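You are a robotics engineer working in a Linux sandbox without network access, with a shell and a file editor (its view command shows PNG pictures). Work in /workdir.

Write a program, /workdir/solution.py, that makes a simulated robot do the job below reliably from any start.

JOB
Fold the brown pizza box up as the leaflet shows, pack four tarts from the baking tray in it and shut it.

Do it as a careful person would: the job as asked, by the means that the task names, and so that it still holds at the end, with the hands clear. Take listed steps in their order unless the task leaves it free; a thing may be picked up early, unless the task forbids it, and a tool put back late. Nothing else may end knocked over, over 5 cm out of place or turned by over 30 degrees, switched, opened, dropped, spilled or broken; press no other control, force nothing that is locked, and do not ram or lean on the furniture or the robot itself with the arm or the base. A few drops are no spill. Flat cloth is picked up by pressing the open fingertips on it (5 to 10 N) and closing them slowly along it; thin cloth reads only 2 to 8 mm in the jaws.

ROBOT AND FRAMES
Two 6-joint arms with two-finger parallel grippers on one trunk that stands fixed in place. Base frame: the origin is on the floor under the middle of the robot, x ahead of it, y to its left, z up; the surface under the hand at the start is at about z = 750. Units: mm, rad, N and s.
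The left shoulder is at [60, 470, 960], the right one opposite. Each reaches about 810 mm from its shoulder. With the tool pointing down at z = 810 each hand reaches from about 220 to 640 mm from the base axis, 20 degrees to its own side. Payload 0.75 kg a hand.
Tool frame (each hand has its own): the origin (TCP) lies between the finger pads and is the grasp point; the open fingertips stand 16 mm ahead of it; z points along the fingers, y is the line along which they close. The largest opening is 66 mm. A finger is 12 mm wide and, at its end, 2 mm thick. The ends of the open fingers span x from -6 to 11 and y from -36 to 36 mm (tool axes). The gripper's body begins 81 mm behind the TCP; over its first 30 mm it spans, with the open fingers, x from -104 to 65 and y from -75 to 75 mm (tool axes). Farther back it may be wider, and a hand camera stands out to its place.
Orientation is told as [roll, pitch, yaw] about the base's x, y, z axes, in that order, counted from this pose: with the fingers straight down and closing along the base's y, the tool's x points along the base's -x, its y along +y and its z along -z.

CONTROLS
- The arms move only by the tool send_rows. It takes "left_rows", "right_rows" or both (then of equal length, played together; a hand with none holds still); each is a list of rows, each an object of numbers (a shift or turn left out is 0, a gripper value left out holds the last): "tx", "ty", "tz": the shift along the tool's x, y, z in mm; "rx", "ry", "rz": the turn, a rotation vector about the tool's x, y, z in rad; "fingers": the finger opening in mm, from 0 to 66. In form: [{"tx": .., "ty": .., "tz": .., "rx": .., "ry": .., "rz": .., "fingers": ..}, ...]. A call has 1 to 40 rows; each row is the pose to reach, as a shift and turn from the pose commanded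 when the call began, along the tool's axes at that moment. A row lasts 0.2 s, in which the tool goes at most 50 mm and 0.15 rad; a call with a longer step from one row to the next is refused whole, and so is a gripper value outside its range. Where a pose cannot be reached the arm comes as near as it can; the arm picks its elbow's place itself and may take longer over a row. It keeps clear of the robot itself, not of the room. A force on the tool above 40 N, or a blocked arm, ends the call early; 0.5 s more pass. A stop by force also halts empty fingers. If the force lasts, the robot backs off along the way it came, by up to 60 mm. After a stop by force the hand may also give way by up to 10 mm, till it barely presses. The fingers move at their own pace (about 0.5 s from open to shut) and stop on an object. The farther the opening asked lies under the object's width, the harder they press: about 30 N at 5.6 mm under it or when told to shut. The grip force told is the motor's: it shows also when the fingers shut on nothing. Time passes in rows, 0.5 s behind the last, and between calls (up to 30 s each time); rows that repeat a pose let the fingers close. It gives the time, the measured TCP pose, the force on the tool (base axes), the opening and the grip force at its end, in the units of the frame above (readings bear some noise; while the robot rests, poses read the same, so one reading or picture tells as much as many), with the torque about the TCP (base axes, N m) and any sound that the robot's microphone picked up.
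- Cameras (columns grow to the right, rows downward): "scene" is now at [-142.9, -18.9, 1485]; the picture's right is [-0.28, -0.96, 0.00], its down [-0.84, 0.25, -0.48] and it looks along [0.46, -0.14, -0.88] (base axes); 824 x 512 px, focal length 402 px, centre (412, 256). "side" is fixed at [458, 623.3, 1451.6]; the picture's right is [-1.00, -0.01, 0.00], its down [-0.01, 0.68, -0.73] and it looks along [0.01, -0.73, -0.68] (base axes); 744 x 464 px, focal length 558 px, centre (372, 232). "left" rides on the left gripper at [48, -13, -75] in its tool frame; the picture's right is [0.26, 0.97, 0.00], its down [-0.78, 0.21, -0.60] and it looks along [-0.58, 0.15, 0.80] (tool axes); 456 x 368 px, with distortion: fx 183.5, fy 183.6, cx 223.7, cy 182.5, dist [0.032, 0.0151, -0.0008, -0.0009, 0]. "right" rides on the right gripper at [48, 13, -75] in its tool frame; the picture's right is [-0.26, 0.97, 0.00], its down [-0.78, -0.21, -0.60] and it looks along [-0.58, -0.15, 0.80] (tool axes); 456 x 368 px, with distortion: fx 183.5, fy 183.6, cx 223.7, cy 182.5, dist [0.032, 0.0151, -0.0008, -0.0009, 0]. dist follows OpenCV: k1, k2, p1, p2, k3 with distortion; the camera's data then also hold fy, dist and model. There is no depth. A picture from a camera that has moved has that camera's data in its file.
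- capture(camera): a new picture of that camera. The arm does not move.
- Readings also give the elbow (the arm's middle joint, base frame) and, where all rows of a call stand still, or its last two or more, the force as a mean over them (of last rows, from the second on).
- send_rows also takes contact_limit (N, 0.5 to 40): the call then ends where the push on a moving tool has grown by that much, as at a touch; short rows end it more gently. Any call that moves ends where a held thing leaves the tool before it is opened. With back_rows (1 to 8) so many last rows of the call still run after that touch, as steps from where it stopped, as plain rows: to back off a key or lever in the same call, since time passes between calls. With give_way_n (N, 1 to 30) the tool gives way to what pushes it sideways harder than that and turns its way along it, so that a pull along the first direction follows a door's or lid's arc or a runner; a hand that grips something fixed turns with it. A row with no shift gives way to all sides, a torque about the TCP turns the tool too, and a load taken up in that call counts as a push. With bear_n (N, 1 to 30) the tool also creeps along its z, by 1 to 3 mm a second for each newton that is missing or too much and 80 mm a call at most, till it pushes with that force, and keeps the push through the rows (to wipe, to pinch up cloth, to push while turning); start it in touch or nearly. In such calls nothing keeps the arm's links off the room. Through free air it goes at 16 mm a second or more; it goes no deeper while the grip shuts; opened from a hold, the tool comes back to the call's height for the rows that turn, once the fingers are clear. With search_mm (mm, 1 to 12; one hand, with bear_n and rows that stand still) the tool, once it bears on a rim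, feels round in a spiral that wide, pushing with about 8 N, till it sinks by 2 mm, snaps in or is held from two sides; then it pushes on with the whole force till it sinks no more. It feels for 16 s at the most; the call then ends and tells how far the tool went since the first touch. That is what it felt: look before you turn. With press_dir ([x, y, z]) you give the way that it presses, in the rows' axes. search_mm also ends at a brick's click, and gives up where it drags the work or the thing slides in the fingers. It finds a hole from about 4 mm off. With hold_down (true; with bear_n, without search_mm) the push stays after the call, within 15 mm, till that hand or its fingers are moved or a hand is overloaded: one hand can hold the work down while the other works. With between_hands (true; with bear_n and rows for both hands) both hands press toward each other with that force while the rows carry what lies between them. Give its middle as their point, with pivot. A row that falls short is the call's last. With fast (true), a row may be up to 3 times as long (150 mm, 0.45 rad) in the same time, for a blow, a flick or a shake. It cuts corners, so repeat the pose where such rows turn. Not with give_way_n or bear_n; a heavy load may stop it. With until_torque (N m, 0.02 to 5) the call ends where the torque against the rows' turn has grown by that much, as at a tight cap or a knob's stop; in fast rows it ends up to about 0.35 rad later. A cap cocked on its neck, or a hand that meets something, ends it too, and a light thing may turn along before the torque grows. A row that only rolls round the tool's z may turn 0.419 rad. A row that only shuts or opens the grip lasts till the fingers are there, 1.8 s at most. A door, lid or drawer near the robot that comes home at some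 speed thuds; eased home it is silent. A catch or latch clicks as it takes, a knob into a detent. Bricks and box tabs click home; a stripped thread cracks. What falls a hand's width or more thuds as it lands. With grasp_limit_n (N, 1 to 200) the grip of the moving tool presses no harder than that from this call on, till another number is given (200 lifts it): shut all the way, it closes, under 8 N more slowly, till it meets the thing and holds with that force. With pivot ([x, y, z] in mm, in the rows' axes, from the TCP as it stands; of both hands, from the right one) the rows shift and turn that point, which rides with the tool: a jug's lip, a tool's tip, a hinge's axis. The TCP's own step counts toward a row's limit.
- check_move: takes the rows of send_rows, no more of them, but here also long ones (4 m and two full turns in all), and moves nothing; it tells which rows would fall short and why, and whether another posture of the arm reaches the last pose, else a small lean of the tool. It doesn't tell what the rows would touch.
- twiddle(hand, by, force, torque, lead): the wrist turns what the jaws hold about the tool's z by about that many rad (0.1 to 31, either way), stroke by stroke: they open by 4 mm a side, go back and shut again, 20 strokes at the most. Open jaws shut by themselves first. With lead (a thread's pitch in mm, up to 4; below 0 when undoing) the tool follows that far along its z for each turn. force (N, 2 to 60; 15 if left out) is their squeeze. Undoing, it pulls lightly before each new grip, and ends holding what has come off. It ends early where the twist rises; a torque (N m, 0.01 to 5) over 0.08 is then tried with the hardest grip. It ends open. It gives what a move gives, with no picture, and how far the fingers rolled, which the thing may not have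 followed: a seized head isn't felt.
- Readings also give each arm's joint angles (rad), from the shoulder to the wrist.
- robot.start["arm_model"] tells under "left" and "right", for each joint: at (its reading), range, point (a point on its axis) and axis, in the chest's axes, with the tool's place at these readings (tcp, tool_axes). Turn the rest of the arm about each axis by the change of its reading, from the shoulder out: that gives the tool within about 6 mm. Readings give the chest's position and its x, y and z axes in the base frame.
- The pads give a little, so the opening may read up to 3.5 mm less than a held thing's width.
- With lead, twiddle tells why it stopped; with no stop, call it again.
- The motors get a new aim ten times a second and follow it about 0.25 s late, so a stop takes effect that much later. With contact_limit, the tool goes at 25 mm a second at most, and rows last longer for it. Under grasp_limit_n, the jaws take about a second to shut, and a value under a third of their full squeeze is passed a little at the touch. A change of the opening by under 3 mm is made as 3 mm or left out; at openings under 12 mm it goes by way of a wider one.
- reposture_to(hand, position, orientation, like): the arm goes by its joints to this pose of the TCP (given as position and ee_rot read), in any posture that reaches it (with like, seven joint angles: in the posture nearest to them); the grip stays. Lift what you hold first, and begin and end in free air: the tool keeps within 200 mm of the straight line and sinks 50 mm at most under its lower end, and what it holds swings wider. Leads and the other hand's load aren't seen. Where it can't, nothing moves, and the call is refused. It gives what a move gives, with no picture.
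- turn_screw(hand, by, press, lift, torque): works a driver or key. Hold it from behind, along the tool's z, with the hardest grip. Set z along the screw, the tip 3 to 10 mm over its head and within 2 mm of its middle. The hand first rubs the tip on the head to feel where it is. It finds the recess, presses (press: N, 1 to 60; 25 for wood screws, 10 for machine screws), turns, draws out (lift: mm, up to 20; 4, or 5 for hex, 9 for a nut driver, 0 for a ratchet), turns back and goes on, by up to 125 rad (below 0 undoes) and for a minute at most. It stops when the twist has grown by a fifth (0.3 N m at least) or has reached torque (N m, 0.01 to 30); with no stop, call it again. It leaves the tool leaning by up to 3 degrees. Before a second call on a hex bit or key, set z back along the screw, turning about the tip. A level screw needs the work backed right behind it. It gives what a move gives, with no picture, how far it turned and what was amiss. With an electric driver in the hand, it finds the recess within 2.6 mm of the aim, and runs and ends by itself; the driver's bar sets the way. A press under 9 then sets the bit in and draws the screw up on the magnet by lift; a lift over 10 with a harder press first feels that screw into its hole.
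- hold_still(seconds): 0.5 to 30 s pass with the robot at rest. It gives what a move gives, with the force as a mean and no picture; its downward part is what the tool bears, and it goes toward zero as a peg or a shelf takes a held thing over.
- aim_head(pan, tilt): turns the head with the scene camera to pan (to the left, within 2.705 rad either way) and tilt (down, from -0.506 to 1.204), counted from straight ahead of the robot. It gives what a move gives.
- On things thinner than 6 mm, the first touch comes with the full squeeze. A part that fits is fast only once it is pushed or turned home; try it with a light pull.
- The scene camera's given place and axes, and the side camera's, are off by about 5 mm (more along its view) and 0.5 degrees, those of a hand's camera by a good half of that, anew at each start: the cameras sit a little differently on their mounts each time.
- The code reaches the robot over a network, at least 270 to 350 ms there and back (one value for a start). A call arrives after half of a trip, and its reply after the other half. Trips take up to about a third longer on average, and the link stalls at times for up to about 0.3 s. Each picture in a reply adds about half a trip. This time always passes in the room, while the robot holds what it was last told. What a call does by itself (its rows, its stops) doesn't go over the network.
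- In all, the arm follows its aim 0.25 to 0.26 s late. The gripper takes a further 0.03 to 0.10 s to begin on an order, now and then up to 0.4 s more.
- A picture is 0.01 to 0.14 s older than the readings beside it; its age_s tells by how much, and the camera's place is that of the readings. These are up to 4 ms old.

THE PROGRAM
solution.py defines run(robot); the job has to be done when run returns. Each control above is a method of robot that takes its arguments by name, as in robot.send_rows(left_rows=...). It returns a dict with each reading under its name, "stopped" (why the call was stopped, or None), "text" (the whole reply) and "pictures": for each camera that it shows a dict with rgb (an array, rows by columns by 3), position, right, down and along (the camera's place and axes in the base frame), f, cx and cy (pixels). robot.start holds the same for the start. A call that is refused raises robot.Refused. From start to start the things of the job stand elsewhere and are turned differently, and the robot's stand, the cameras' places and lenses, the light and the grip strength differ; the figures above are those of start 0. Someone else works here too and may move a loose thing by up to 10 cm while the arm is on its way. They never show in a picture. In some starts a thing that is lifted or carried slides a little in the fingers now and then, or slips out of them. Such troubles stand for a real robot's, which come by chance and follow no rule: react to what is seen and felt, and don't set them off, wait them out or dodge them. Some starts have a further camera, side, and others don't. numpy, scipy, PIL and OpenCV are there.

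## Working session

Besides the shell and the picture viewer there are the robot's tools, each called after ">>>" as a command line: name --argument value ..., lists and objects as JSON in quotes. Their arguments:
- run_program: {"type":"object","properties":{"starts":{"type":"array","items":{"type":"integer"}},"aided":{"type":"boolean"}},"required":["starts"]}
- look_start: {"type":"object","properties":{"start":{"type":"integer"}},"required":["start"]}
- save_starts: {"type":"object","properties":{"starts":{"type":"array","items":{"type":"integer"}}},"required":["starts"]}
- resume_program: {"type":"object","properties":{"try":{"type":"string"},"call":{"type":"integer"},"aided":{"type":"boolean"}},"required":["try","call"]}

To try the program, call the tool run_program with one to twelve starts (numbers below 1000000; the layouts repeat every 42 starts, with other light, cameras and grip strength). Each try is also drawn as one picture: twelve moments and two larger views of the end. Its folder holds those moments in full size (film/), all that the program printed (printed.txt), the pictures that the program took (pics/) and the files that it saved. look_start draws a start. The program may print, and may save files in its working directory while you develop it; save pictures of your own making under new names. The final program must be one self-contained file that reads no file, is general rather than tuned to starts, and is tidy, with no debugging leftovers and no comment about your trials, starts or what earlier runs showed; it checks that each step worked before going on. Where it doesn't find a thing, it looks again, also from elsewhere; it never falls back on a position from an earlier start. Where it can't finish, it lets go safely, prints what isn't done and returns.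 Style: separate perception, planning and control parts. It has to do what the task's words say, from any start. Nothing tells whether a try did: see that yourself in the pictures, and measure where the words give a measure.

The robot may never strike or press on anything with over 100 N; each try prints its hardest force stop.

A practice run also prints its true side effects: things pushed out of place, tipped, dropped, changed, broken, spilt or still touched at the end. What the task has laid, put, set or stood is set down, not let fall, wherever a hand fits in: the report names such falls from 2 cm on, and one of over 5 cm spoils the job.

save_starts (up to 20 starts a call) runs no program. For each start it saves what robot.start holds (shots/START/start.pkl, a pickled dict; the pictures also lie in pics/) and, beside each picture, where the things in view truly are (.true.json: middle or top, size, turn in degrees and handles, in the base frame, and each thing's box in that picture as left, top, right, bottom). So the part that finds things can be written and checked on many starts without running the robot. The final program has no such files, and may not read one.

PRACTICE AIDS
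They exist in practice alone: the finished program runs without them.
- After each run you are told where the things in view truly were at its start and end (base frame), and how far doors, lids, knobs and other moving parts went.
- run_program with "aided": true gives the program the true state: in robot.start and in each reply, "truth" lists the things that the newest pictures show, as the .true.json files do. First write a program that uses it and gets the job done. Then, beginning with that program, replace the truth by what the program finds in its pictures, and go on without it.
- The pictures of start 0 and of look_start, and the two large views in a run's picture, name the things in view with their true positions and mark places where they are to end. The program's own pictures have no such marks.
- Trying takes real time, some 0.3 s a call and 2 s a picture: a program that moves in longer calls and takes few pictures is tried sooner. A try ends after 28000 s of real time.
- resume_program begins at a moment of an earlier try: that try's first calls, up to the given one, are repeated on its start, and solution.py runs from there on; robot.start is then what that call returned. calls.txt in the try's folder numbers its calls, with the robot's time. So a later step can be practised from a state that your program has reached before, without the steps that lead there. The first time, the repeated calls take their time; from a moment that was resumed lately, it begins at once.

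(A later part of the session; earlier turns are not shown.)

```bash
cd /workdir && cat src/a_geom.py src/b_box.py
```

```text
"""Folds a pizza box from its blank, packs four tarts in it and shuts it.

Lengths are in mm and angles in degrees, except joint angles, which are in rad.
The box frame lies on the table under the middle of the box's floor, with y
toward the roll-over front wall and x toward the side far from the robot.
The tip frame has the tool's axes and lies midway between the fingertips.
"""
import math
from collections import namedtuple

import cv2
import numpy as np
from scipy.linalg import block_diag
from scipy.spatial.transform import Rotation


# ==========================================================================
# Geometry
# ==========================================================================

def sin(degrees):
    return math.sin(math.radians(degrees))


def cos(degrees):
    return math.cos(math.radians(degrees))


def pose(rotation, position):
    frame = np.eye(4)
    frame[:3, :3] = rotation
    frame[:3, 3] = position
    return frame


def shift(x=0.0, y=0.0, z=0.0):
    return pose(np.eye(3), (x, y, z))


def twist(six):
    """The frame with this shift and rotation vector."""
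    return pose(Rotation.from_rotvec(np.radians(six[3:6])).as_matrix(), six[:3])


def untwist(frame):
    return np.r_[frame[:3, 3], np.degrees(Rotation.from_matrix(frame[:3, :3]).as_rotvec())]


def turn(x=0.0, y=0.0, z=0.0):
    return twist([0, 0, 0, x, y, z])


def inv(frame):
    return pose(frame[:3, :3].T, -frame[:3, :3].T @ frame[:3, 3])


def apply(frame, points):
    return np.asarray(points, float) @ frame[:3, :3].T + frame[:3, 3]


def blend(a, b, share):
    return a @ twist(untwist(inv(a) @ b) * share)


def heading(frame):
    return math.degrees(math.atan2(frame[1, 0], frame[0, 0]))


def square_up(columns):
    """The rotation nearest to three measured axes."""
    u, _, v = np.linalg.svd(np.array(columns, float).T)
    return u @ v


def unit(vectors):
    return vectors / (np.linalg.norm(vectors, axis=-1, keepdims=True) + 1e-9)


def slopes(function, at, step=0.02):
    """The Jacobian of a function, by differences."""
    middle = function(at)
    return np.array([(function(at + step * e) - middle) / step for e in np.eye(len(at))]).T


def inside(polygon, points):
    a = np.asarray(polygon, float)
    b = np.roll(a, -1, 0)
    x, y = points[:, :1], points[:, 1:2]
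    with np.errstate(all='ignore'):
        crossing = a[:, 0] + (y - a[:, 1]) * (b[:, 0] - a[:, 0]) / (b[:, 1] - a[:, 1])
        return (((a[:, 1] > y) != (b[:, 1] > y)) & (x < crossing)).sum(1) % 2 == 1


DOWN = turn(y=180)
TIP = shift(3.7, 0, 16)
OPEN = 66.0
TABLE = 750.0


class Chain:
    """One arm's six joints, from the robot's own arm model."""
    USED = [0, 1, 3, 4, 5, 6]

    def __init__(self, model, chest):
        self.zero = np.array(model['at'])[self.USED]
        self.limits = np.array(model['range'])[self.USED]
        self.points = np.array(model['point'])[self.USED] + chest
        self.axes = unit(np.array(model['axis'])[self.USED])
        self.tool = pose(square_up(model['tool_axes']), np.array(model['tcp']) + chest)
        self.shoulder = self.points[1]

    def forward(self, joints):
        """The tool's frame and its Jacobian."""
        frame, axes, points = np.eye(4), [], []
        turns = Rotation.from_rotvec(self.axes * (joints - self.zero)[:, None]).as_matrix()
        for axis, point, rotation in zip(self.axes, self.points, turns):
            axes.append(frame[:3, :3] @ axis)
            points.append(frame[:3, :3] @ point + frame[:3, 3])
            frame = frame @ pose(rotation, point - rotation @ point)
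        frame = frame @ self.tool
        return frame, np.vstack([np.cross(axes, frame[:3, 3] - points).T, np.transpose(axes)])

    def frame(self, joints):
        return self.forward(joints)[0]

    def solve(self, target, joints):
        """The joints nearest to the given ones that reach the target, and what they miss it by."""
        weights = np.array([1, 1, 1, 200, 200, 200.0])
        for _ in range(60):
            frame, jacobian = self.forward(joints)
            rotation = Rotation.from_matrix(target[:3, :3] @ frame[:3, :3].T).as_rotvec()
            error = np.r_[target[:3, 3] - frame[:3, 3], rotation] * weights
            if np.abs(error).max() < 0.02:
                break
            jacobian = jacobian * weights[:, None]
            step = np.linalg.solve(jacobian.T @ jacobian + 9 * np.eye(6), jacobian.T @ error)
            joints = joints + step / max(1, np.abs(step).max() / 0.3)
        return joints, np.abs(error).max()


# ==========================================================================
# The box: panels of the flat blank, each hinged to its parent
# ==========================================================================

CARD = 2.8
WALL = 48.0
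SIDES = {'near': -1, 'far': 1}
Panel = namedtuple('Panel', 'parent crease axis outline')


def mirrored(outline):
    return [(-x, y) for x, y in outline[::-1]]


def blank_panels():
    def across(parent, crease, way, half):
        return Panel(parent, (0, crease), (way, 0), half + mirrored(half))

    panels = {
        'floor': across(None, 0, 1, [(86.5, -91.5), (86.5, 91.5)]),
        'front': across('floor', 91.5, 1, [(86.5, 91.5), (86.5, 139.5)]),
        'top': across('front', 139.5, 1, [(82.5, 139.5), (82.5, 146.4)]),
        'inner': across('top', 146.4, 1, [(82.5, 146.4), (82.5, 191.5), (64, 191.5),
                                          (62, 194), (31, 194), (29, 191.5)]),
        'back': across('floor', -91.5, -1, [(86.5, -139.5), (86.5, -91.5)]),
        'lid': across('back', -139.5, -1, [(82, -312), (82, -139.5)]),
        'flap': across('lid', -312, -1, [(66, -350), (77, -312)]),
    }
    for name, sign in SIDES.items():
        place = list if sign > 0 else mirrored
        side = name + ' side'
        panels[side] = Panel('floor', (86.5 * sign, 0), (0, -sign), place(
            [(86.5, -88), (134.5, -88), (134.5, 88), (86.5, 88)]))
        panels[name + ' front ear'] = Panel(side, (0, 88), (1, 0), place(
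            [(89.5, 88), (133, 88), (133, 128), (120, 146.5), (89.5, 146.5)]))
        panels[name + ' back ear'] = Panel(side, (0, -88), (-1, 0), place(
            [(89.5, -142), (120, -142), (133, -124), (133, -88), (89.5, -88)]))
        panels[name + ' wing'] = Panel('lid', (82 * sign, 0), (0, -sign), place(
            [(82, -303), (121, -291), (121, -187), (109, -168), (95, -153), (82, -147)]))
    return panels


PANELS = blank_panels()
SLOTS = [[(x - 18, 82), (x - 18, 87), (x + 18, 87), (x + 18, 82)] for x in (47, -47)]


def panel_frames(folds):
    """For each panel, the map from the flat blank's coordinates to the box frame."""
    frames = {None: np.eye(4)}
    for name, panel in PANELS.items():
        hinge = np.array([*panel.crease, CARD / 2])
        rotation = turn(*np.multiply(panel.axis, folds.get(name, 0.0)))[:3, :3]
        frames[name] = frames[panel.parent] @ pose(rotation, hinge - rotation @ hinge)
    del frames[None]
    return frames


def edge_samples(gap=5.0):
    """Rows of panel number, place and direction along all edges of the blank."""
    rows = []
    for number, (name, panel) in enumerate(PANELS.items()):
        for outline in [panel.outline] + (SLOTS if name == 'floor' else []):
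            corners = np.array(outline, float)
            for a, b in zip(corners, np.roll(corners, -1, 0)):
                count = int(np.linalg.norm(b - a) / gap + 0.1)
                rows += [(number, *(a + (i + 0.5) / count * (b - a)), *unit(b - a)) for i in range(count)]
    return np.array(rows)


EDGES = edge_samples()


def ray_hits(frames, eye, points):
    """Per panel and point, where the ray through the point meets the panel: 1 at the point, inf if never."""
    hits = np.full((len(PANELS), len(points)), np.inf)
    for number, (name, panel) in enumerate(PANELS.items()):
        back = inv(frames[name])
        start = apply(back, eye)
        way = apply(back, points) - start
        with np.errstate(all='ignore'):
            share = (CARD / 2 - start[2]) / way[:, 2]
            spot = start + share[:, None] * way
        met = (share > 0) & inside(panel.outline, spot)
        for slot in SLOTS if name == 'floor' else []:
            met &= ~inside(slot, spot)
        hits[number, met] = share[met]
    return hits
```

```bash
cd /workdir && cat src/c_see.py
```

```text
# ==========================================================================
# Perception
# ==========================================================================

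class View:
    """One picture with its camera."""

    def __init__(self, picture):
        self.frame = pose(square_up([picture[k] for k in ('right', 'down', 'along')]), picture['position'])
        self.focal = np.array([picture['f'], picture.get('fy', picture['f'])])
        self.centre = np.array([picture['cx'], picture['cy']]) - 0.5
        self.distortion = np.array(picture.get('dist', np.zeros(5)), float)
        self.image = cv2.GaussianBlur(np.asarray(picture['rgb'], np.float32), (0, 0), 0.6)
        self.size = np.array(self.image.shape[1::-1])
        self.blinds = []

    def project(self, points):
        depth = np.maximum(points[..., 2], 1e-3)
        x, y = points[..., 0] / depth, points[..., 1] / depth
        k1, k2, p1, p2, k3 = self.distortion
        r2 = np.minimum(x * x + y * y, 9)
        k = 1 + r2 * (k1 + r2 * (k2 + r2 * k3))
        bent = [x * k + 2 * p1 * x * y + p2 * (r2 + 2 * x * x), y * k + p1 * (r2 + 2 * y * y) + 2 * p2 * x * y]
        return np.clip(np.stack(bent, -1) * self.focal + self.centre, -9999, 9999)

    def mask_fingers(self, mount, width):
        """Notes, for each finger, the planes through the camera that bound what it hides."""
        back = inv(mount)
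        self.blinds = []
        for sign in (1, -1):
            within = apply(back, (2, sign * (width / 2 + 5), 0))
            planes = [np.cross(apply(back, start), back[:3, :3] @ way)
                      for start, way, _, _ in finger_lines(sign, width)]
            self.blinds.append(unit(np.array([plane * np.sign(plane @ within) for plane in planes])))

    def shows(self, points, margin=3):
        pixels = self.project(points)
        shown = (points[..., 2] > 20) & ((pixels > margin) & (pixels < self.size - 1 - margin)).all(-1)
        for planes in self.blinds:
            shown &= (unit(points) @ planes.T).min(-1) < -margin / self.focal[0]
        return shown

    def sample(self, pixels, image=None):
        pixels = pixels.astype(np.float32)
        return cv2.remap(self.image if image is None else image, pixels[..., 0], pixels[..., 1], cv2.INTER_LINEAR)

    def normals(self, points, along, outward):
        """Pixels of edge points, the edges' outward normals there, and their pixels per mm."""
        pixels = self.project(points)
        run = self.project(points + along) - pixels
        normal = unit(run[:, ::-1] * (1, -1))
        normal *= np.sign(np.sum(normal * (self.project(points + outward) - pixels), 1))[:, None]
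        return pixels, normal, np.linalg.norm(run, axis=1)


def warmth(colour):
    return (colour[..., 0] - colour[..., 2]) / (colour[..., 0] + colour[..., 2] + 30)


def brightness(colour):
    return colour.sum(-1)


def card_to_ground(inner, outer):
    """How clearly brown card gives way to a paler, colder ground."""
    likely = ((brightness(outer) > 0.62 * brightness(inner)) & (brightness(inner) > 40)
              & (inner[..., 2] > 0.3 * inner[..., 0]))
    return likely * (warmth(inner) - warmth(outer)) / 0.07


def dark_to_light(inner, outer):
    return (brightness(outer) - brightness(inner)) / (brightness(outer) + brightness(inner) + 30) / 0.25


def find_edges(view, pixels, normals, reach, contrast):
    """Offsets along the normals of the clearest steps in colour, and whether each is clear enough."""
    steps = np.arange(-reach - 3, reach + 3.01, 0.5)
    profile = view.sample(pixels[:, None] + normals[:, None] * steps[None, :, None])
    smooth = cv2.blur(profile, (3, 1))
    inner, outer, steps = smooth[:, 1:-11], smooth[:, 11:-1], steps[6:-6]
    score = contrast(inner, outer) * (1 - 0.4 * (steps / reach) ** 2)
    rows, best = np.arange(len(pixels)), score.argmax(1)
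    inner, outer = inner[rows, best], outer[rows, best]
    window = profile[rows[:, None], best[:, None] + np.arange(1, 12)]
    mix = np.einsum('nkc,nc->nk', window - outer[:, None], inner - outer)
    mix /= np.sum((inner - outer) ** 2, 1)[:, None] + 1e-6
    return steps[best] - 2.75 + 0.5 * np.clip(mix, 0, 1).sum(1), score[rows, best] > 1


def robust_step(jacobian, offsets, found, scale, prior, at):
    """A step that moves edges onto their offsets, the pictures' information, and what is left over."""
    step = np.zeros(len(at))
    for _ in range(6):
        weights = found / (1 + ((offsets - jacobian @ step) / scale) ** 2) ** 2 / (3 * scale ** 2)
        information = jacobian.T @ (jacobian * weights[:, None])
        step = np.linalg.solve(information + prior, jacobian.T @ (weights * offsets) - prior @ at)
    return step, information, offsets - jacobian @ step


def finger_lines(sign, width):
    """The outline of a fingertip in the tool frame: each line's start, way, outward side and clear stretch."""
    return (((8.8, sign * (width / 2 + 1), 16), (0.163, sign * 0.567, -1), (1, 0, 0), range(2, 23, 2)),
            ((-1.3, sign * width / 2, 16), (1, 0, 0), (0, -sign, 0), range(2, 9)),
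            ((-1.3, sign * width / 2, 16), (-0.35, sign * 0.095, -1), (-1, 0, 0), range(2, 23, 2)))


def find_mount(view, stated):
    """Where a hand camera sits on its tool, from the open fingertips in its picture; None if unclear."""
    rows = [(np.add(start, np.multiply(way, s)), way, outward)
            for sign in (1, -1) for start, way, outward, stretch in finger_lines(sign, OPEN) for s in stretch]
    points, along, outward = np.array(rows, float).transpose(1, 0, 2)
    back, offset = inv(stated), np.zeros(3)
    for reach in (14, 8, 4, 3):
        pixels, normals, _ = view.normals(apply(back, points - offset), along @ stated[:3, :3],
                                          outward @ stated[:3, :3])
        offsets, found = find_edges(view, pixels, normals, reach, dark_to_light)
        jacobian = slopes(lambda x: np.sum(view.project(apply(back, points - x)) * normals, 1), offset)
        step, _, left = robust_step(jacobian, offsets, found, max(0.6, reach / 3), np.eye(3) / 25, offset)
        offset += step
    good = (found & (np.abs(left) < 0.8)).reshape(2, -1).mean(1)
    return shift(*offset) @ stated if good.min() > 0.7 else None


def tint(view):
    """Each pixel's warmth over that of the white table, and its brightness as a share of the table's."""
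    blue = view.image[..., 2]
    table = np.median(view.image[blue >= np.percentile(blue, 88)], axis=0)
    return warmth(view.image) - warmth(table), brightness(view.image) / brightness(table)


def card_map(view):
    """1 where the picture shows card, -1 where it shows the table, 0 where it shows something else."""
    warm, light = tint(view)
    card = np.clip((warm - 0.1) / 0.04, -1, 1)
    return (card * np.where(card > 0, (warm < 0.33) & (light > 0.15), light > 0.5)).astype(np.float32)


def box_probes(eye, folds):
    """Points on the card (sign 1) and on the table round it (sign -1), as seen from an eye in the box frame."""
    frames = panel_frames(folds)
    grid = np.mgrid[-170:171:17, -385:230:17].reshape(2, -1).T.astype(float)
    ring = np.array([(cos(a), sin(a), 0) for a in range(0, 360, 45)])
    on_card = np.vstack([apply(frames[name], np.insert(grid[inside(panel.outline, grid)], 2, CARD, 1))
                         for name, panel in PANELS.items()])
    ground = np.insert(grid, 2, 0, 1)

    def covered(points, radius):
        return np.array([np.isfinite(ray_hits(frames, eye, points + radius * r).min(0)) for r in ring])

    on_card = on_card[covered(on_card, 4).all(0) & ~covered(on_card, 40).all(0)]
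    ground = ground[~covered(ground, 4).any(0) & covered(ground, 32).any(0)]
    return np.vstack([on_card, ground]), np.r_[np.ones(len(on_card)), -np.ones(len(ground))]


def search_box(view, camera, guess, folds, reach, reach_turn):
    """The box's frame on the table that best explains where the picture shows card, and how well (up to 1)."""
    card, back = card_map(view), inv(camera)
    best = None
    for gap, gap_turn in ((14, 7), (4, 2)):
        points, signs = box_probes(apply(inv(guess), camera[:3, 3]), folds)
        line = np.arange(-(reach // gap), reach // gap + 1) * gap
        moves = np.array([(x, y, 0) for x in line for y in line], float)
        best = (-np.inf,)
        for angle in np.arange(-(reach_turn // gap_turn), reach_turn // gap_turn + 1) * gap_turn:
            turned = guess @ turn(z=angle)
            seen = apply(back @ turned, points) + (moves @ back[:3, :3].T)[:, None]
            shown = view.shows(seen)
            votes = (view.sample(view.project(seen), card) * shown) @ signs
            scores = votes / (shown.sum(1) + 40) - np.linalg.norm(moves, axis=1) * 2e-4 - abs(angle) * 4e-4
            if scores.max() > best[0]:
                best = scores.max(), shift(*moves[scores.argmax()]) @ turned
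        guess, reach, reach_turn = best[1], 16, 8
    return guess, best[0]


Outline = namedtuple('Outline', 'panels points pixels normals')


def box_outline(view, seen_at, folds):
    """The card's edges that should stand out against the table; seen_at is the box in the camera's frame."""
    frames = panel_frames(folds)
    panels = EDGES[:, 0].astype(int)
    maps = np.array(list(frames.values()))[panels]
    flat = np.c_[EDGES[:, 1:3], np.full(len(panels), CARD / 2)]
    points = np.einsum('nij,nj->ni', maps[:, :3, :3], flat) + maps[:, :3, 3]
    along, face = np.einsum('nij,nj->ni', maps[:, :3, :2], EDGES[:, 3:5]), maps[:, :3, 2]
    eye = inv(seen_at)[:3, 3]
    distance = np.linalg.norm(points - eye, axis=1)
    outward = unit(np.cross(along, points - eye))
    outward *= np.sign(np.sum(outward * np.cross(along, face), 1))[:, None]
    hits = ray_hits(frames, eye, points)
    hits[panels, np.arange(len(panels))] = np.inf
    good = hits.min(0) > 1 - 2.5 / distance
    skin = np.sign(np.sum(outward * face, 1)) * CARD / 2
    flat[:, 2] += skin
    points += face * skin[:, None]
    pixel = distance / view.focal[0]
    for gap in (1.5, 3.5):
        good &= np.isinf(ray_hits(frames, eye, points + outward * (gap * pixel)[:, None]).min(0))
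    points = apply(seen_at, points)
    pixels, normals, scale = view.normals(points, along @ seen_at[:3, :3].T, outward @ seen_at[:3, :3].T)
    good &= view.shows(points, 4) & (scale * pixel > 0.25)
    return Outline(panels[good], flat[good], pixels[good], normals[good])


Fit = namedtuple('Fit', 'seen_at shape information matched missed')


class Shape:
    """The angles of the creases that have been bent, and their covariance."""

    def __init__(self, folds=(), doubt=np.zeros((0, 0))):
        self.folds, self.doubt = dict(folds), doubt

    def guessing(self, guess, spread=10.0):
        folds = {**self.folds, **guess}
        doubt = np.pad(self.doubt, (0, len(folds) - len(self.folds))) + 0.5 * np.eye(len(folds))
        for number, name in enumerate(folds):
            if name in guess:
                doubt[number] = doubt[:, number] = 0
                doubt[number, number] = spread ** 2
        return Shape(folds, doubt)


def fit_box(view, seen_at, pivot, doubt, shape, reaches=(22, 14, 9, 5, 3, 3)):
    """Adjusts the box's place in the camera's frame (as a twist about the pivot, with covariance
    doubt) and its shape, till the outline lies on the picture's edges."""
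    prior = np.linalg.inv(block_diag(doubt, shape.doubt))
    change = np.zeros(len(prior))

    def state(x):
        bent = {name: angle + by for (name, angle), by in zip(shape.folds.items(), x[6:])}
        return pivot @ twist(x) @ inv(pivot) @ seen_at, bent

    def across(x):
        place, bent = state(x)
        maps = (place @ np.array(list(panel_frames(bent).values())))[outline.panels]
        points = np.einsum('nij,nj->ni', maps[:, :3, :3], outline.points) + maps[:, :3, 3]
        return np.sum(view.project(points) * outline.normals, 1)

    for reach in reaches:
        outline = box_outline(view, *state(change))
        if len(outline.panels) < 12:
            return None
        offsets, found = find_edges(view, outline.pixels, outline.normals, reach, card_to_ground)
        step, information, left = robust_step(slopes(across, change), offsets, found,
                                              max(0.8, reach / 4), prior, change)
        change = change + step
    matched = found & (np.abs(left) < 1.5)
    lit = brightness(view.sample(outline.pixels[:, None] + outline.normals[:, None] * [[[-3], [3]]]))
    hidden = lit[:, 1] < 0.65 * np.median(lit[:, 0])
    total = np.linalg.inv(information + prior)
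    place, bent = state(change)
    return Fit(place, Shape(bent, total[6:, 6:]), np.linalg.inv(total[:6, :6]) - prior[:6, :6],
               int(matched.sum()), int((~matched & ~hidden).sum()))


class Calibration:
    """A Kalman filter over an arm's joint offsets (6), its tool offset (6) and the box's place (x, y, z, yaw)."""
    STRAY = np.diag(np.square([0.8, 0.8, 0.8, 0.25, 0.25, 0.25]))

    def __init__(self, chain, mount):
        self.chain, self.mount = chain, mount
        self.state = np.r_[np.zeros(14), TABLE, 0]
        self.doubt = np.diag(np.square([0.5, 1, 1.5, 2.5, 2.5, 3, 10, 10, 6, 2, 2, 2, 0, 0, 1.5, 0]))
        home = chain.frame(chain.zero)
        self.correct(lambda x: (self.tool(chain.zero, x) - home)[:3, 3], np.eye(3) * 5.0 ** 2)

    def tool(self, joints, state=None):
        state = self.state if state is None else state
        return self.chain.frame(joints + np.radians(state[:6])) @ twist(state[6:12])

    def joints(self, tool, near):
        """The joint readings at which the tool truly is at this frame, and what they miss it by."""
        offsets = np.radians(self.state[:6])
        joints, miss = self.chain.solve(tool @ inv(twist(self.state[6:12])), near + offsets)
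        return joints - offsets, miss

    def box(self, state=None):
        state = self.state if state is None else state
        return shift(*state[12:15]) @ turn(z=state[15])

    def expect_box(self, frame, spread, spread_turn):
        loose = [12, 13, 15]
        self.state[loose] = frame[0, 3], frame[1, 3], heading(frame)
        self.doubt[loose] = self.doubt[:, loose] = 0
        self.doubt[loose, loose] = np.square([spread, spread, spread_turn])

    def box_from_tool(self, joints, state=None):
        return inv(self.tool(joints, state)) @ self.box(state)

    def predict(self, joints):
        """The box in the camera's frame, and the covariance of that as a twist about the tool."""
        now = self.box_from_tool(joints)
        jacobian = slopes(lambda x: untwist(self.box_from_tool(joints, x) @ inv(now)), self.state)
        return inv(self.mount) @ now, jacobian @ self.doubt @ jacobian.T + self.STRAY

    def update(self, joints, fit):
        seen = self.mount @ fit.seen_at
        noise = np.linalg.inv(fit.information + 1e-5 * np.eye(6)) + self.STRAY
        self.correct(lambda x: untwist(self.box_from_tool(joints, x) @ inv(seen)), noise)

    def correct(self, error, noise):
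        state = self.state
        for _ in range(3):
            jacobian = slopes(error, state)
            gain = self.doubt @ jacobian.T @ np.linalg.inv(jacobian @ self.doubt @ jacobian.T + noise)
            state = self.state - gain @ (error(state) + jacobian @ (self.state - state))
        self.state = state
        self.doubt = self.doubt - gain @ jacobian @ self.doubt
        self.doubt = (self.doubt + self.doubt.T) / 2
```

```bash
cd /workdir && cat src/d_plan.py src/e_arm.py
```

```text
# ==========================================================================
# Planning
# ==========================================================================

# A tip frame, the opening, the force to push with and how far along the tool's y that force acts.
Step = namedtuple('Step', 'tip fingers push lever', defaults=(None, np.zeros(3), 0.0))
PRESS = 14.0
OVERVIEW = shift(-20, -120, 140) @ turn(z=90) @ DOWN
LID_VIEW = shift(0, -310, 130) @ turn(z=90) @ DOWN


def placed(frame, steps):
    return [step._replace(tip=frame @ step.tip, push=frame[:3, :3] @ step.push) for step in steps]


def downward(force):
    return np.array([0, 0, -force])


def crease_frame(name):
    """A panel's crease in the flat blank's coordinates, with y toward the panel."""
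    panel = PANELS[name]
    return shift(*panel.crease) @ turn(z=math.degrees(math.atan2(panel.axis[1], panel.axis[0])))


def face_grip(name, angle, depth=16.0):
    """The tip frame that holds a wall by its faces from above when the wall stands at this angle."""
    return crease_frame(name) @ shift(z=CARD / 2) @ turn(x=angle - 90) @ shift(z=WALL - depth) @ DOWN


# What is folded by pinching: its hinges, crease and length, the least angle to rest at and the angle to bend it to.
Flap = namedtuple('Flap', 'hinges crease length least goal')
FLAPS = {
    'near side': Flap(['near side'], crease_frame('near side'), WALL, 78, 148),
    'far side': Flap(['far side'], crease_frame('far side'), WALL, 78, 148),
    'inner wall': Flap(['top', 'inner'], shift(0, 143), 48.5, 92, 176),
    'front wall': Flap(['front'], crease_frame('front'), 54.5, 27, 85),
    'lid flap': Flap(['flap'], crease_frame('flap'), 38.0, 95, 176),
    'near wing': Flap(['near wing'], shift(0, -240) @ crease_frame('near wing'), 39.0, 90, 170),
    'far wing': Flap(['far wing'], shift(0, -240) @ crease_frame('far wing'), 39.0, 90, 170),
}

# The hand's yaw in the box frame on each ear before it is folded, which leaves the wrist room to twist it.
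EARS = {'far back ear': 90, 'near back ear': -90, 'near front ear': 90, 'far front ear': -90}


def ear_grip(name, folds, radius=30.0, depth=15.0):
    """The tip frame that holds an ear by its faces from above."""
    side = PANELS[name].parent
    x, y = PANELS[side].crease[0], PANELS[name].crease[1]
    upright = shift(x, y + math.copysign(radius, y), WALL - depth) @ turn(z=EARS[name]) @ DOWN
    return panel_frames(folds)[name] @ inv(panel_frames({side: 90})[name]) @ upright


class Pinch:
    """Steps for folding a flap whose parent panel lies on the table: the inner fingertip presses on
    the parent, inset from the crease, while the outer one works the flap.  The crease frame lies
    on the table with y toward the flap."""
    GAP, SQUEEZE = 6.0, 7.0

    def __init__(self, crease, length, flipped, angle):
        self.crease, self.length, self.angle = crease, length, angle
        self.reach = length * cos(min(angle, 90)) + CARD / 2 * sin(angle)
        self.inset = min(length + 6, OPEN - self.reach - self.GAP)
        self.flip = turn(z=180 * flipped)
        self.sign = -1 if flipped else 1
        self.last, self.reached, self.way_back = (0, OPEN), angle, []

    def step(self, roll, width, press=PRESS, rise=0.0, squeeze=0.0):
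        tilt = width * sin(roll) + CARD
        anchor = shift(0, -self.inset, CARD - min(tilt, 0) + 3.2 * sin(max(roll, 0)) + rise)
        tip = self.crease @ anchor @ turn(x=roll) @ shift(0, width / 2) @ DOWN @ self.flip
        return Step(tip, max(width - squeeze, 0), downward(press), -self.sign * width / 2 * np.clip(tilt, -1, 1))

    def above(self, height):
        return self.step(0, OPEN, 0, height).tip

    def rolls(self):
        return [self.step(roll, 50).tip for roll in range(0, 49, 4)]

    def near(self, roll):
        return [self.step(roll, OPEN, 0, rise) for rise in (40, 18, 9, 7)]

    def land(self, roll):
        return [self.step(roll, OPEN, 0, rise) for rise in (4, 2, 0.5)] + [self.step(roll, OPEN, press) for press in (5, 10, PRESS)]

    def nip(self):
        return self.reach + self.inset - self.SQUEEZE

    def anchor(self, tip, width):
        """Takes over where the fingers, at this tip frame and opening, have nipped the flap's edge."""
        inner = apply(inv(self.crease) @ tip, (0, -self.sign * width / 2, 0))[1]
        self.inset = max(width - self.reach + 0.095 * self.length * sin(self.angle), 4)
        self.crease = self.crease @ shift(y=inner + self.inset)

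    def fold(self, roll, goal):
        """The nipped edge sticks on the outer finger while the hand rolls about the inner tip.  Once the
        flap is steep enough to slide on the finger, the outer tip sweeps it round the crease."""
        depth, sweeps = self.length * sin(self.angle), goal > 115

        def stuck(now):
            rise = min(depth + self.inset * sin(now), self.length)
            width = math.sqrt(self.length ** 2 - rise ** 2) + self.inset * cos(now) - 0.095 * depth
            return width, now + math.degrees(math.asin(rise / self.length))

        end = next((now for now in np.arange(roll + 2, 46) if stuck(now)[1] > (now + 55 if sweeps else goal)), 46)
        rolls = np.linspace(roll + 2, end, int((end - roll) / 4.5) + 2)
        steps = [self.step(now, stuck(now)[0], squeeze=self.SQUEEZE * (self.angle < 40)) for now in rolls]
        self.last, self.reached = (end, stuck(end)[0]), stuck(end)[1]
        if end == 46 or not sweeps:
            return steps
        radius = min(0.6 * self.length, 0.62 * self.inset)

        def on_arc(at):
            x, z = self.inset + radius * cos(at) + CARD / 2 * sin(at), radius * sin(at) - CARD * cos(at)
            return math.degrees(math.atan2(z, x)), math.hypot(x, z)

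        path = list(np.linspace(self.last, on_arc(115), 7)[1:]) + [on_arc(at) for at in np.linspace(115, goal, 6)[1:]]
        self.last, self.reached, self.way_back = on_arc(100), goal, [on_arc(at) for at in np.linspace(goal, 100, 5)[1:]]
        return steps + [self.step(*place) for place in path]

    def release(self):
        roll, width = self.last
        steps = [self.step(*place, PRESS / 2) for place in self.way_back]
        steps += [self.step(roll, width, 0, rise)._replace(fingers=None) for rise in (2, 8, 15)]
        for share in np.linspace(0, 1, 5)[1:]:
            steps.append(self.step(roll * (1 - 0.4 * share), width + (OPEN - width) * share, 0, 16 + 8 * share))
        return steps + [self.step(0.45 * roll, OPEN, 0, 45), self.step(0.3 * roll, OPEN, 0, 70)]


class RollOver:
    """The left hand's steps for rolling the inner wall over the ears while the box is held down.  The hand leans
    outward: its lower fingertip pushes the front wall upright, then the upper one presses the inner wall round."""
    UPRIGHT, OUTER, INNER, TORQUE = 88.0, 35.0, 26.0, 110.0
    PLACE, SIDE_LEAN = -58.0, 0.0

    def __init__(self, folds):
        self.folds = folds

    def hand(self, lower_tip, width, lean, back=0.0):
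        return (shift(*lower_tip) @ turn(x=-lean) @ shift(self.PLACE, -width / 2, back)
                @ turn(y=-self.SIDE_LEAN) @ DOWN)

    def wall_push(self, angle, torque=0.0, gap=0.0, back=0.0):
        wall = panel_frames({'front': angle})['front']
        lean = np.interp(angle, (40, self.UPRIGHT), (45, 32))
        tip = self.hand(apply(wall, (0, 91.5 + self.OUTER, 0)) + (0, gap, 0), OPEN, lean, back)
        return Step(tip, OPEN, wall[:3, 2] * torque / self.OUTER, OPEN / 2)

    def approach(self):
        return [self.wall_push(self.folds['front'], 0, 22, back) for back in (75, 40, 15, 0, 0)]

    def raise_wall(self):
        start = self.folds['front']
        return [self.wall_push(start, 0, 10)] + [self.wall_push(angle, min(3.5 * (angle - start), self.TORQUE))
                                                 for angle in np.linspace(start, self.UPRIGHT, 12)]

    def wall_turn(self, share, clear=0.0):
        folds = {name: self.folds[name] + share * (90 - self.folds[name]) for name in ('top', 'inner')}
        wall = panel_frames({'front': self.UPRIGHT, **folds})['inner']
        upper = apply(wall, (0, 146.4 + self.INNER, 0))
        lean, span = 32, 94 - upper[1]
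        lower = upper + (0, span, -span * sin(lean) / cos(lean))
        push = np.array([0, np.interp(share, (0, 0.7), (-3, 0)), np.interp(share, (0, 0.3, 0.8, 1), (0, -6, -6, -3))])
        width = span / cos(lean) + clear
        return Step(self.hand(lower, width, lean), width, push)

    def turn_over(self):
        return ([self.wall_turn(0, clear) for clear in (20, 15, 10, 5)]
                + [self.wall_turn(share) for share in np.linspace(0, 0.55, 10)])

    def hook(self, tip):
        """Eases the push off where the hand has got to, while the fingers hold the inner wall down."""
        return [Step(tip, 21.0)] * 3

    def release(self, tip):
        return [Step(tip @ shift(z=-back), width) for width, back in ((30, 0), (36, 10), (42, 30), (55, 60), (OPEN, 90))]


def wall_grip(width, height, gap=0.0):
    """The right hand's tip frame astride the front wall, with the outer fingertip this gap outside it."""
    return shift(56, 93 + gap - width / 2, height) @ turn(y=13) @ DOWN


def on_ridge(rise):
    """The left hand's tip frame when its shut fingers lie this far above the front wall's top."""
    return shift(-55, 75, 49 + rise) @ turn(x=-40) @ DOWN


def rest_after(angle):
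    """Where a crease comes to rest after it was held at this angle."""
    return 0.64 * angle - 6.5


def tipped(angle):
    """The box tipped backward about its back crease, in the frame that it had on the table."""
    hinge = shift(0, -91.5, CARD / 2)
    return hinge @ turn(x=angle) @ inv(hinge)


FRONT_GRIP = shift(45, 88.5, 28) @ DOWN
SIDE_GRIP = shift(-86.5, 33, 30) @ turn(x=-45) @ turn(z=-90) @ DOWN


class Tuck:
    """Tip frames, in the box frame, for folding a wing or the flap of the standing lid."""
    PLACES = {'far wing': (-279, 68), 'near wing': (-279, -68), 'flap': (0, 0)}

    def __init__(self, name, flipped):
        along, self.lean = self.PLACES[name]
        self.name, self.flip = name, turn(z=180 * flipped)
        self.crease = shift(0, along) @ crease_frame(name)

    def frame(self, folds):
        return panel_frames(folds)['lid'] @ self.crease

    def face(self, folds, radius=25.0):
        """Holds the panel by its faces."""
        return (self.frame(folds) @ shift(z=CARD / 2) @ turn(x=folds.get(self.name, 0.0) - 90) @ shift(z=radius)
                @ turn(y=self.lean) @ DOWN @ self.flip)

    def astride(self, folds, on_lid=26.0, on_panel=26.0):
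        """Holds the fold between the outer faces of the lid and the panel: the tip frame and the opening."""
        angle = folds[self.name]
        lid = np.array([-on_lid, 0])
        panel = np.array([on_panel * cos(angle), CARD / 2 + on_panel * sin(angle)]) + CARD / 2 * np.array([sin(angle), -cos(angle)])
        span = panel - lid
        tip = (self.frame(folds) @ shift(0, *(lid + panel) / 2) @ turn(x=math.degrees(math.atan2(span[1], span[0])))
               @ shift(z=-4.5 * abs(sin(self.lean))) @ turn(y=-self.lean) @ self.flip)
        return tip, np.linalg.norm(span)


# ==========================================================================
# Control: one arm
# ==========================================================================

class Failure(Exception):
    """A step that could not be done."""


class Arm:
    """Moves the fingertips to true poses, with the joints' lag and give allowed for."""
    STIFFNESS = np.array([80.0, 270, 230, 55, 80, 10])
    ROW_SHIFT, ROW_TURN = 42.0, 7.5
    clicked = False

    def __init__(self, robot, name):
        self.robot, self.name, self.reply = robot, name, robot.start
        self.chain = Chain(robot.start['arm_model'][name], np.array(robot.start['chest position']))
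        stated = inv(self.read_pose()) @ View(robot.start['pictures'][name]).frame
        self.stated_mount = stated
        self.calibration = Calibration(self.chain, stated)
        self.way = np.zeros(6)
        self.aim = self.joints()
        self.trim = np.zeros(6)
        self.sent, self.in_step, self.other = None, False, None

    def reading(self, key):
        return self.reply[f'{self.name}_{key}']

    def read_pose(self):
        rotation = Rotation.from_euler('xyz', self.reading('ee_rot')).as_matrix()
        return pose(rotation @ DOWN[:3, :3], self.reading('position'))

    def joints(self):
        return self.chain.solve(self.read_pose(), np.array(self.reading('joint angles'))[Chain.USED])[0]

    def tip(self, joints=None):
        return self.calibration.tool(self.joints() if joints is None else joints) @ TIP

    def picture(self):
        view = View(self.robot.capture(camera=self.name)['pictures'][self.name])
        if self.calibration.mount is self.stated_mount and self.reading('width') > OPEN - 1:
            mount = find_mount(view, self.stated_mount)
            self.calibration.mount = self.stated_mount if mount is None else mount
        view.mask_fingers(self.calibration.mount, self.reading('width'))
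        return view

    def solve(self, tip, near):
        return self.calibration.joints(tip @ inv(TIP), near)

    def posture(self, tip):
        """The elbow-up joints for a tip frame, with the wrist's roll nearest to its middle; None if out of reach."""
        away = tip[:2, 3] - self.chain.shoulder[:2]
        bearing = math.atan2(away[1], away[0])
        roll = (bearing - math.radians(heading(tip @ DOWN)) + math.pi) % (2 * math.pi) - math.pi
        side = np.sign(self.chain.axes[0, 2])
        joints, miss = self.solve(tip, np.array([side * bearing, 0.5, 1.5, 0, 1.2, side * roll]))
        low, high = self.chain.limits.T
        return joints if miss < 0.5 and joints[2] > 0.4 and (joints > low + 0.05).all() and (
            joints < high - 0.05).all() else None

    def room(self, tips):
        """The least distance, in rad, from a joint's end or from the straight wrist along these tip frames."""
        joints, least = self.posture(tips[0]), np.inf
        if joints is None:
            return -np.inf
        for tip in tips:
            joints, miss = self.solve(tip, joints)
            low, high = self.chain.limits.T
            least = min(least, *(joints - low), *(high - joints), joints[2] - 0.3, joints[4] - 0.15, 1 - miss)
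        return least

    def lag(self, joints, give):
        """How far the command must lead the joints for their weight and for their friction, which grows with the load."""
        tool = self.chain.frame(joints)
        lever = np.linalg.norm((tool[:3, 3] - 150 * tool[:3, 2] - self.chain.shoulder)[:2])
        sag = np.array([0, 0.041 * lever, 5.5, 0.5, 1, 0])
        friction = np.array([3, 3.5, 2.5, 4.5, 4, 5]) + np.array([0, 0.48, 0.5, 0, 0, 0]) * np.abs(sag - 1000 * give)
        return (self.way * friction - sag) / 1000

    def tip_jacobian(self, joints, lever=0.0):
        tool, jacobian = self.chain.forward(joints)
        return jacobian[:3] + np.cross(jacobian[3:].T, tool[:3, :3] @ (TIP[:3, 3] + (0, lever, 0))).T

    def give(self, joints, force, lever=0.0):
        """How far the joints give when the fingertips push with this force."""
        return self.tip_jacobian(joints, lever).T @ force / 1000 / self.STIFFNESS

    def command(self, joints, step):
        """The pose to send so that the joints come to these angles and the tips press as asked."""
        self.way = np.clip(self.way + (joints - self.aim) / 0.002, -1, 1)
        self.aim = joints
        give = self.give(joints, step.push, step.lever)
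        return self.chain.frame(joints + self.trim + self.lag(joints, give) + give)

    def settle(self):
        """In free air, gives the arm an absolute command, from which rows can be counted."""
        self.command_absolutely(self.command(self.joints(), Step(None)))

    def command_absolutely(self, target):
        angles = Rotation.from_matrix((target @ DOWN)[:3, :3]).as_euler('xyz')
        self.reply = self.robot.reposture_to(hand=self.name, position=target[:3, 3].tolist(),
                                             orientation=angles.tolist())
        self.sent, self.in_step = target, True

    def true_up(self):
        """In free air, adds to the next commands what the joints fell short by."""
        short = np.clip(self.aim - self.joints(), -0.015, 0.015)
        self.way = np.clip(self.way + short / 0.002 * (self.way * short > 0), -1, 1)
        self.trim = self.trim + short

    def hold_to(self, step, slack=2.0):
        """Repeats a step, each time with what the joints fell short by, till the tips are there; False if never."""
        for _ in range(4):
            if np.linalg.norm((self.tip() - step.tip)[:3, 3]) < slack:
                return True
            self.true_up()
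            self.follow([step] * 2)
        return False

    def correct_push(self, force, slack):
        """In contact, adds to the next commands what the push lacks of this force; False if that is within slack."""
        lacking = force + np.array(self.reading('force'))
        if np.linalg.norm(lacking) < slack:
            return False
        self.trim = self.trim + self.give(self.aim, 0.8 * lacking)
        return True

    def load(self):
        """The upward force on the fingertips, and where it acts along the tool's y."""
        axes, force = self.tip()[:3, :3], np.array(self.reading('force'))
        torque = np.array(self.reading('ft_torque')) * 1000 - np.cross(axes @ TIP[:3, 3], force)
        return force[2], -torque @ axes[:, 0] / max(force[2], 3)

    def follow(self, steps, **options):
        """Runs the steps; where the grip merely lost what it pinched, it goes on with the rest."""
        rows = []
        for step in steps:
            joints, miss = self.solve(step.tip, self.aim)
            if miss > 2:
                raise Failure(f'a pose is out of the {self.name} arm\'s reach')
            target = self.command(joints, step)
            rows += [(target, step.fingers)]
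        while rows:
            rows = self.send(rows, options)

    def send(self, rows, options):
        """Sends the first rows in one call and returns those that are still to do."""
        spread, last = [], self.sent
        for target, fingers in rows:
            change = untwist(inv(last) @ target)
            count = math.ceil(max(np.linalg.norm(change[:3]) / 48, np.linalg.norm(change[3:]) / 8.4, 1e-6))
            spread += [(blend(last, target, (i + 1) / count), fingers) for i in range(count)]
            last = target
        now = spread[:40]
        message = []
        for target, fingers in now:
            change = untwist(inv(self.sent) @ target)
            row = dict(zip(('tx', 'ty', 'tz', 'rx', 'ry', 'rz'), [*change[:3], *np.radians(change[3:])]))
            message.append({**row, **({} if fingers is None else {'fingers': np.clip(fingers, 0, OPEN)})})
        message = [{key: float(value) for key, value in row.items()} for row in message]
        if 'bear_n' in options:
            way = unit(self.tip_jacobian(self.aim) @ self.give(self.aim, downward(1.0)))
            options = {**options, 'press_dir': (way @ self.sent[:3, :3]).tolist(), 'bear_n': -options['bear_n'] * way[2]}
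            self.in_step = False
        self.reply = self.robot.send_rows(**{self.name + '_rows': message}, **options)
        self.clicked = self.clicked or 'click' in self.reply['text']
        reason = self.reply['stopped'] or ('out of reach' in self.reply['text'] and 'short of its goal')
        if not reason:
            self.sent = now[-1][0]
            return spread[40:]
        print('   STOP', reason[:90], self.reading('force'))
        self.sent, self.in_step = self.read_pose(), False
        if self.other.in_step:
            self.other.command_absolutely(self.other.sent)
        if 'left the tool' not in reason:
            self.aim = self.joints()
            raise Failure(f'the {self.name} arm was {reason}')
        done = int(reason.split('row')[1].split()[0])
        if 'bear_n' not in options:
            self.command_absolutely(now[done - 1][0])
            print('   resync', self.reply['stopped'], self.reading('force'), np.round((self.read_pose() - self.sent)[:3, 3], 1))
        return spread[min(done, len(spread) - 1):]

    def route(self, tip, fingers=None):
        """Steps along the straight line to a tip frame, turning the way that the wrist allows."""
        goal = self.posture(tip)
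        if goal is None:
            raise Failure(f'a pose is out of the {self.name} arm\'s reach')
        begin, start = self.aim, self.tip(self.aim)
        turns = [self.tip(begin + share * (goal - begin)) for share in np.linspace(0, 1, 9)]
        angle = sum(np.linalg.norm(untwist(inv(a) @ b)[3:]) for a, b in zip(turns, turns[1:]))
        count = math.ceil(max(np.linalg.norm(tip[:3, 3] - start[:3, 3]) / self.ROW_SHIFT, angle / self.ROW_TURN, 1))
        steps = []
        for share in np.arange(1, count + 1) / count:
            frame = self.tip(begin + share * (goal - begin))
            frame[:3, 3] = start[:3, 3] + share * (tip[:3, 3] - start[:3, 3])
            steps.append(Step(frame, fingers))
        return steps + steps[-1:]

    def travel(self, tip, fingers=None):
        self.trim = np.zeros(6)
        if self.sent is None or not self.in_step:
            self.settle()
        self.follow(self.route(tip, fingers))

    def grip(self, widths, **options):
        rows = [(self.sent, width) for width in widths]
        while rows:
            rows = self.send(rows, options)

    def wait(self, seconds):
        self.reply = self.robot.hold_still(seconds=seconds)
```

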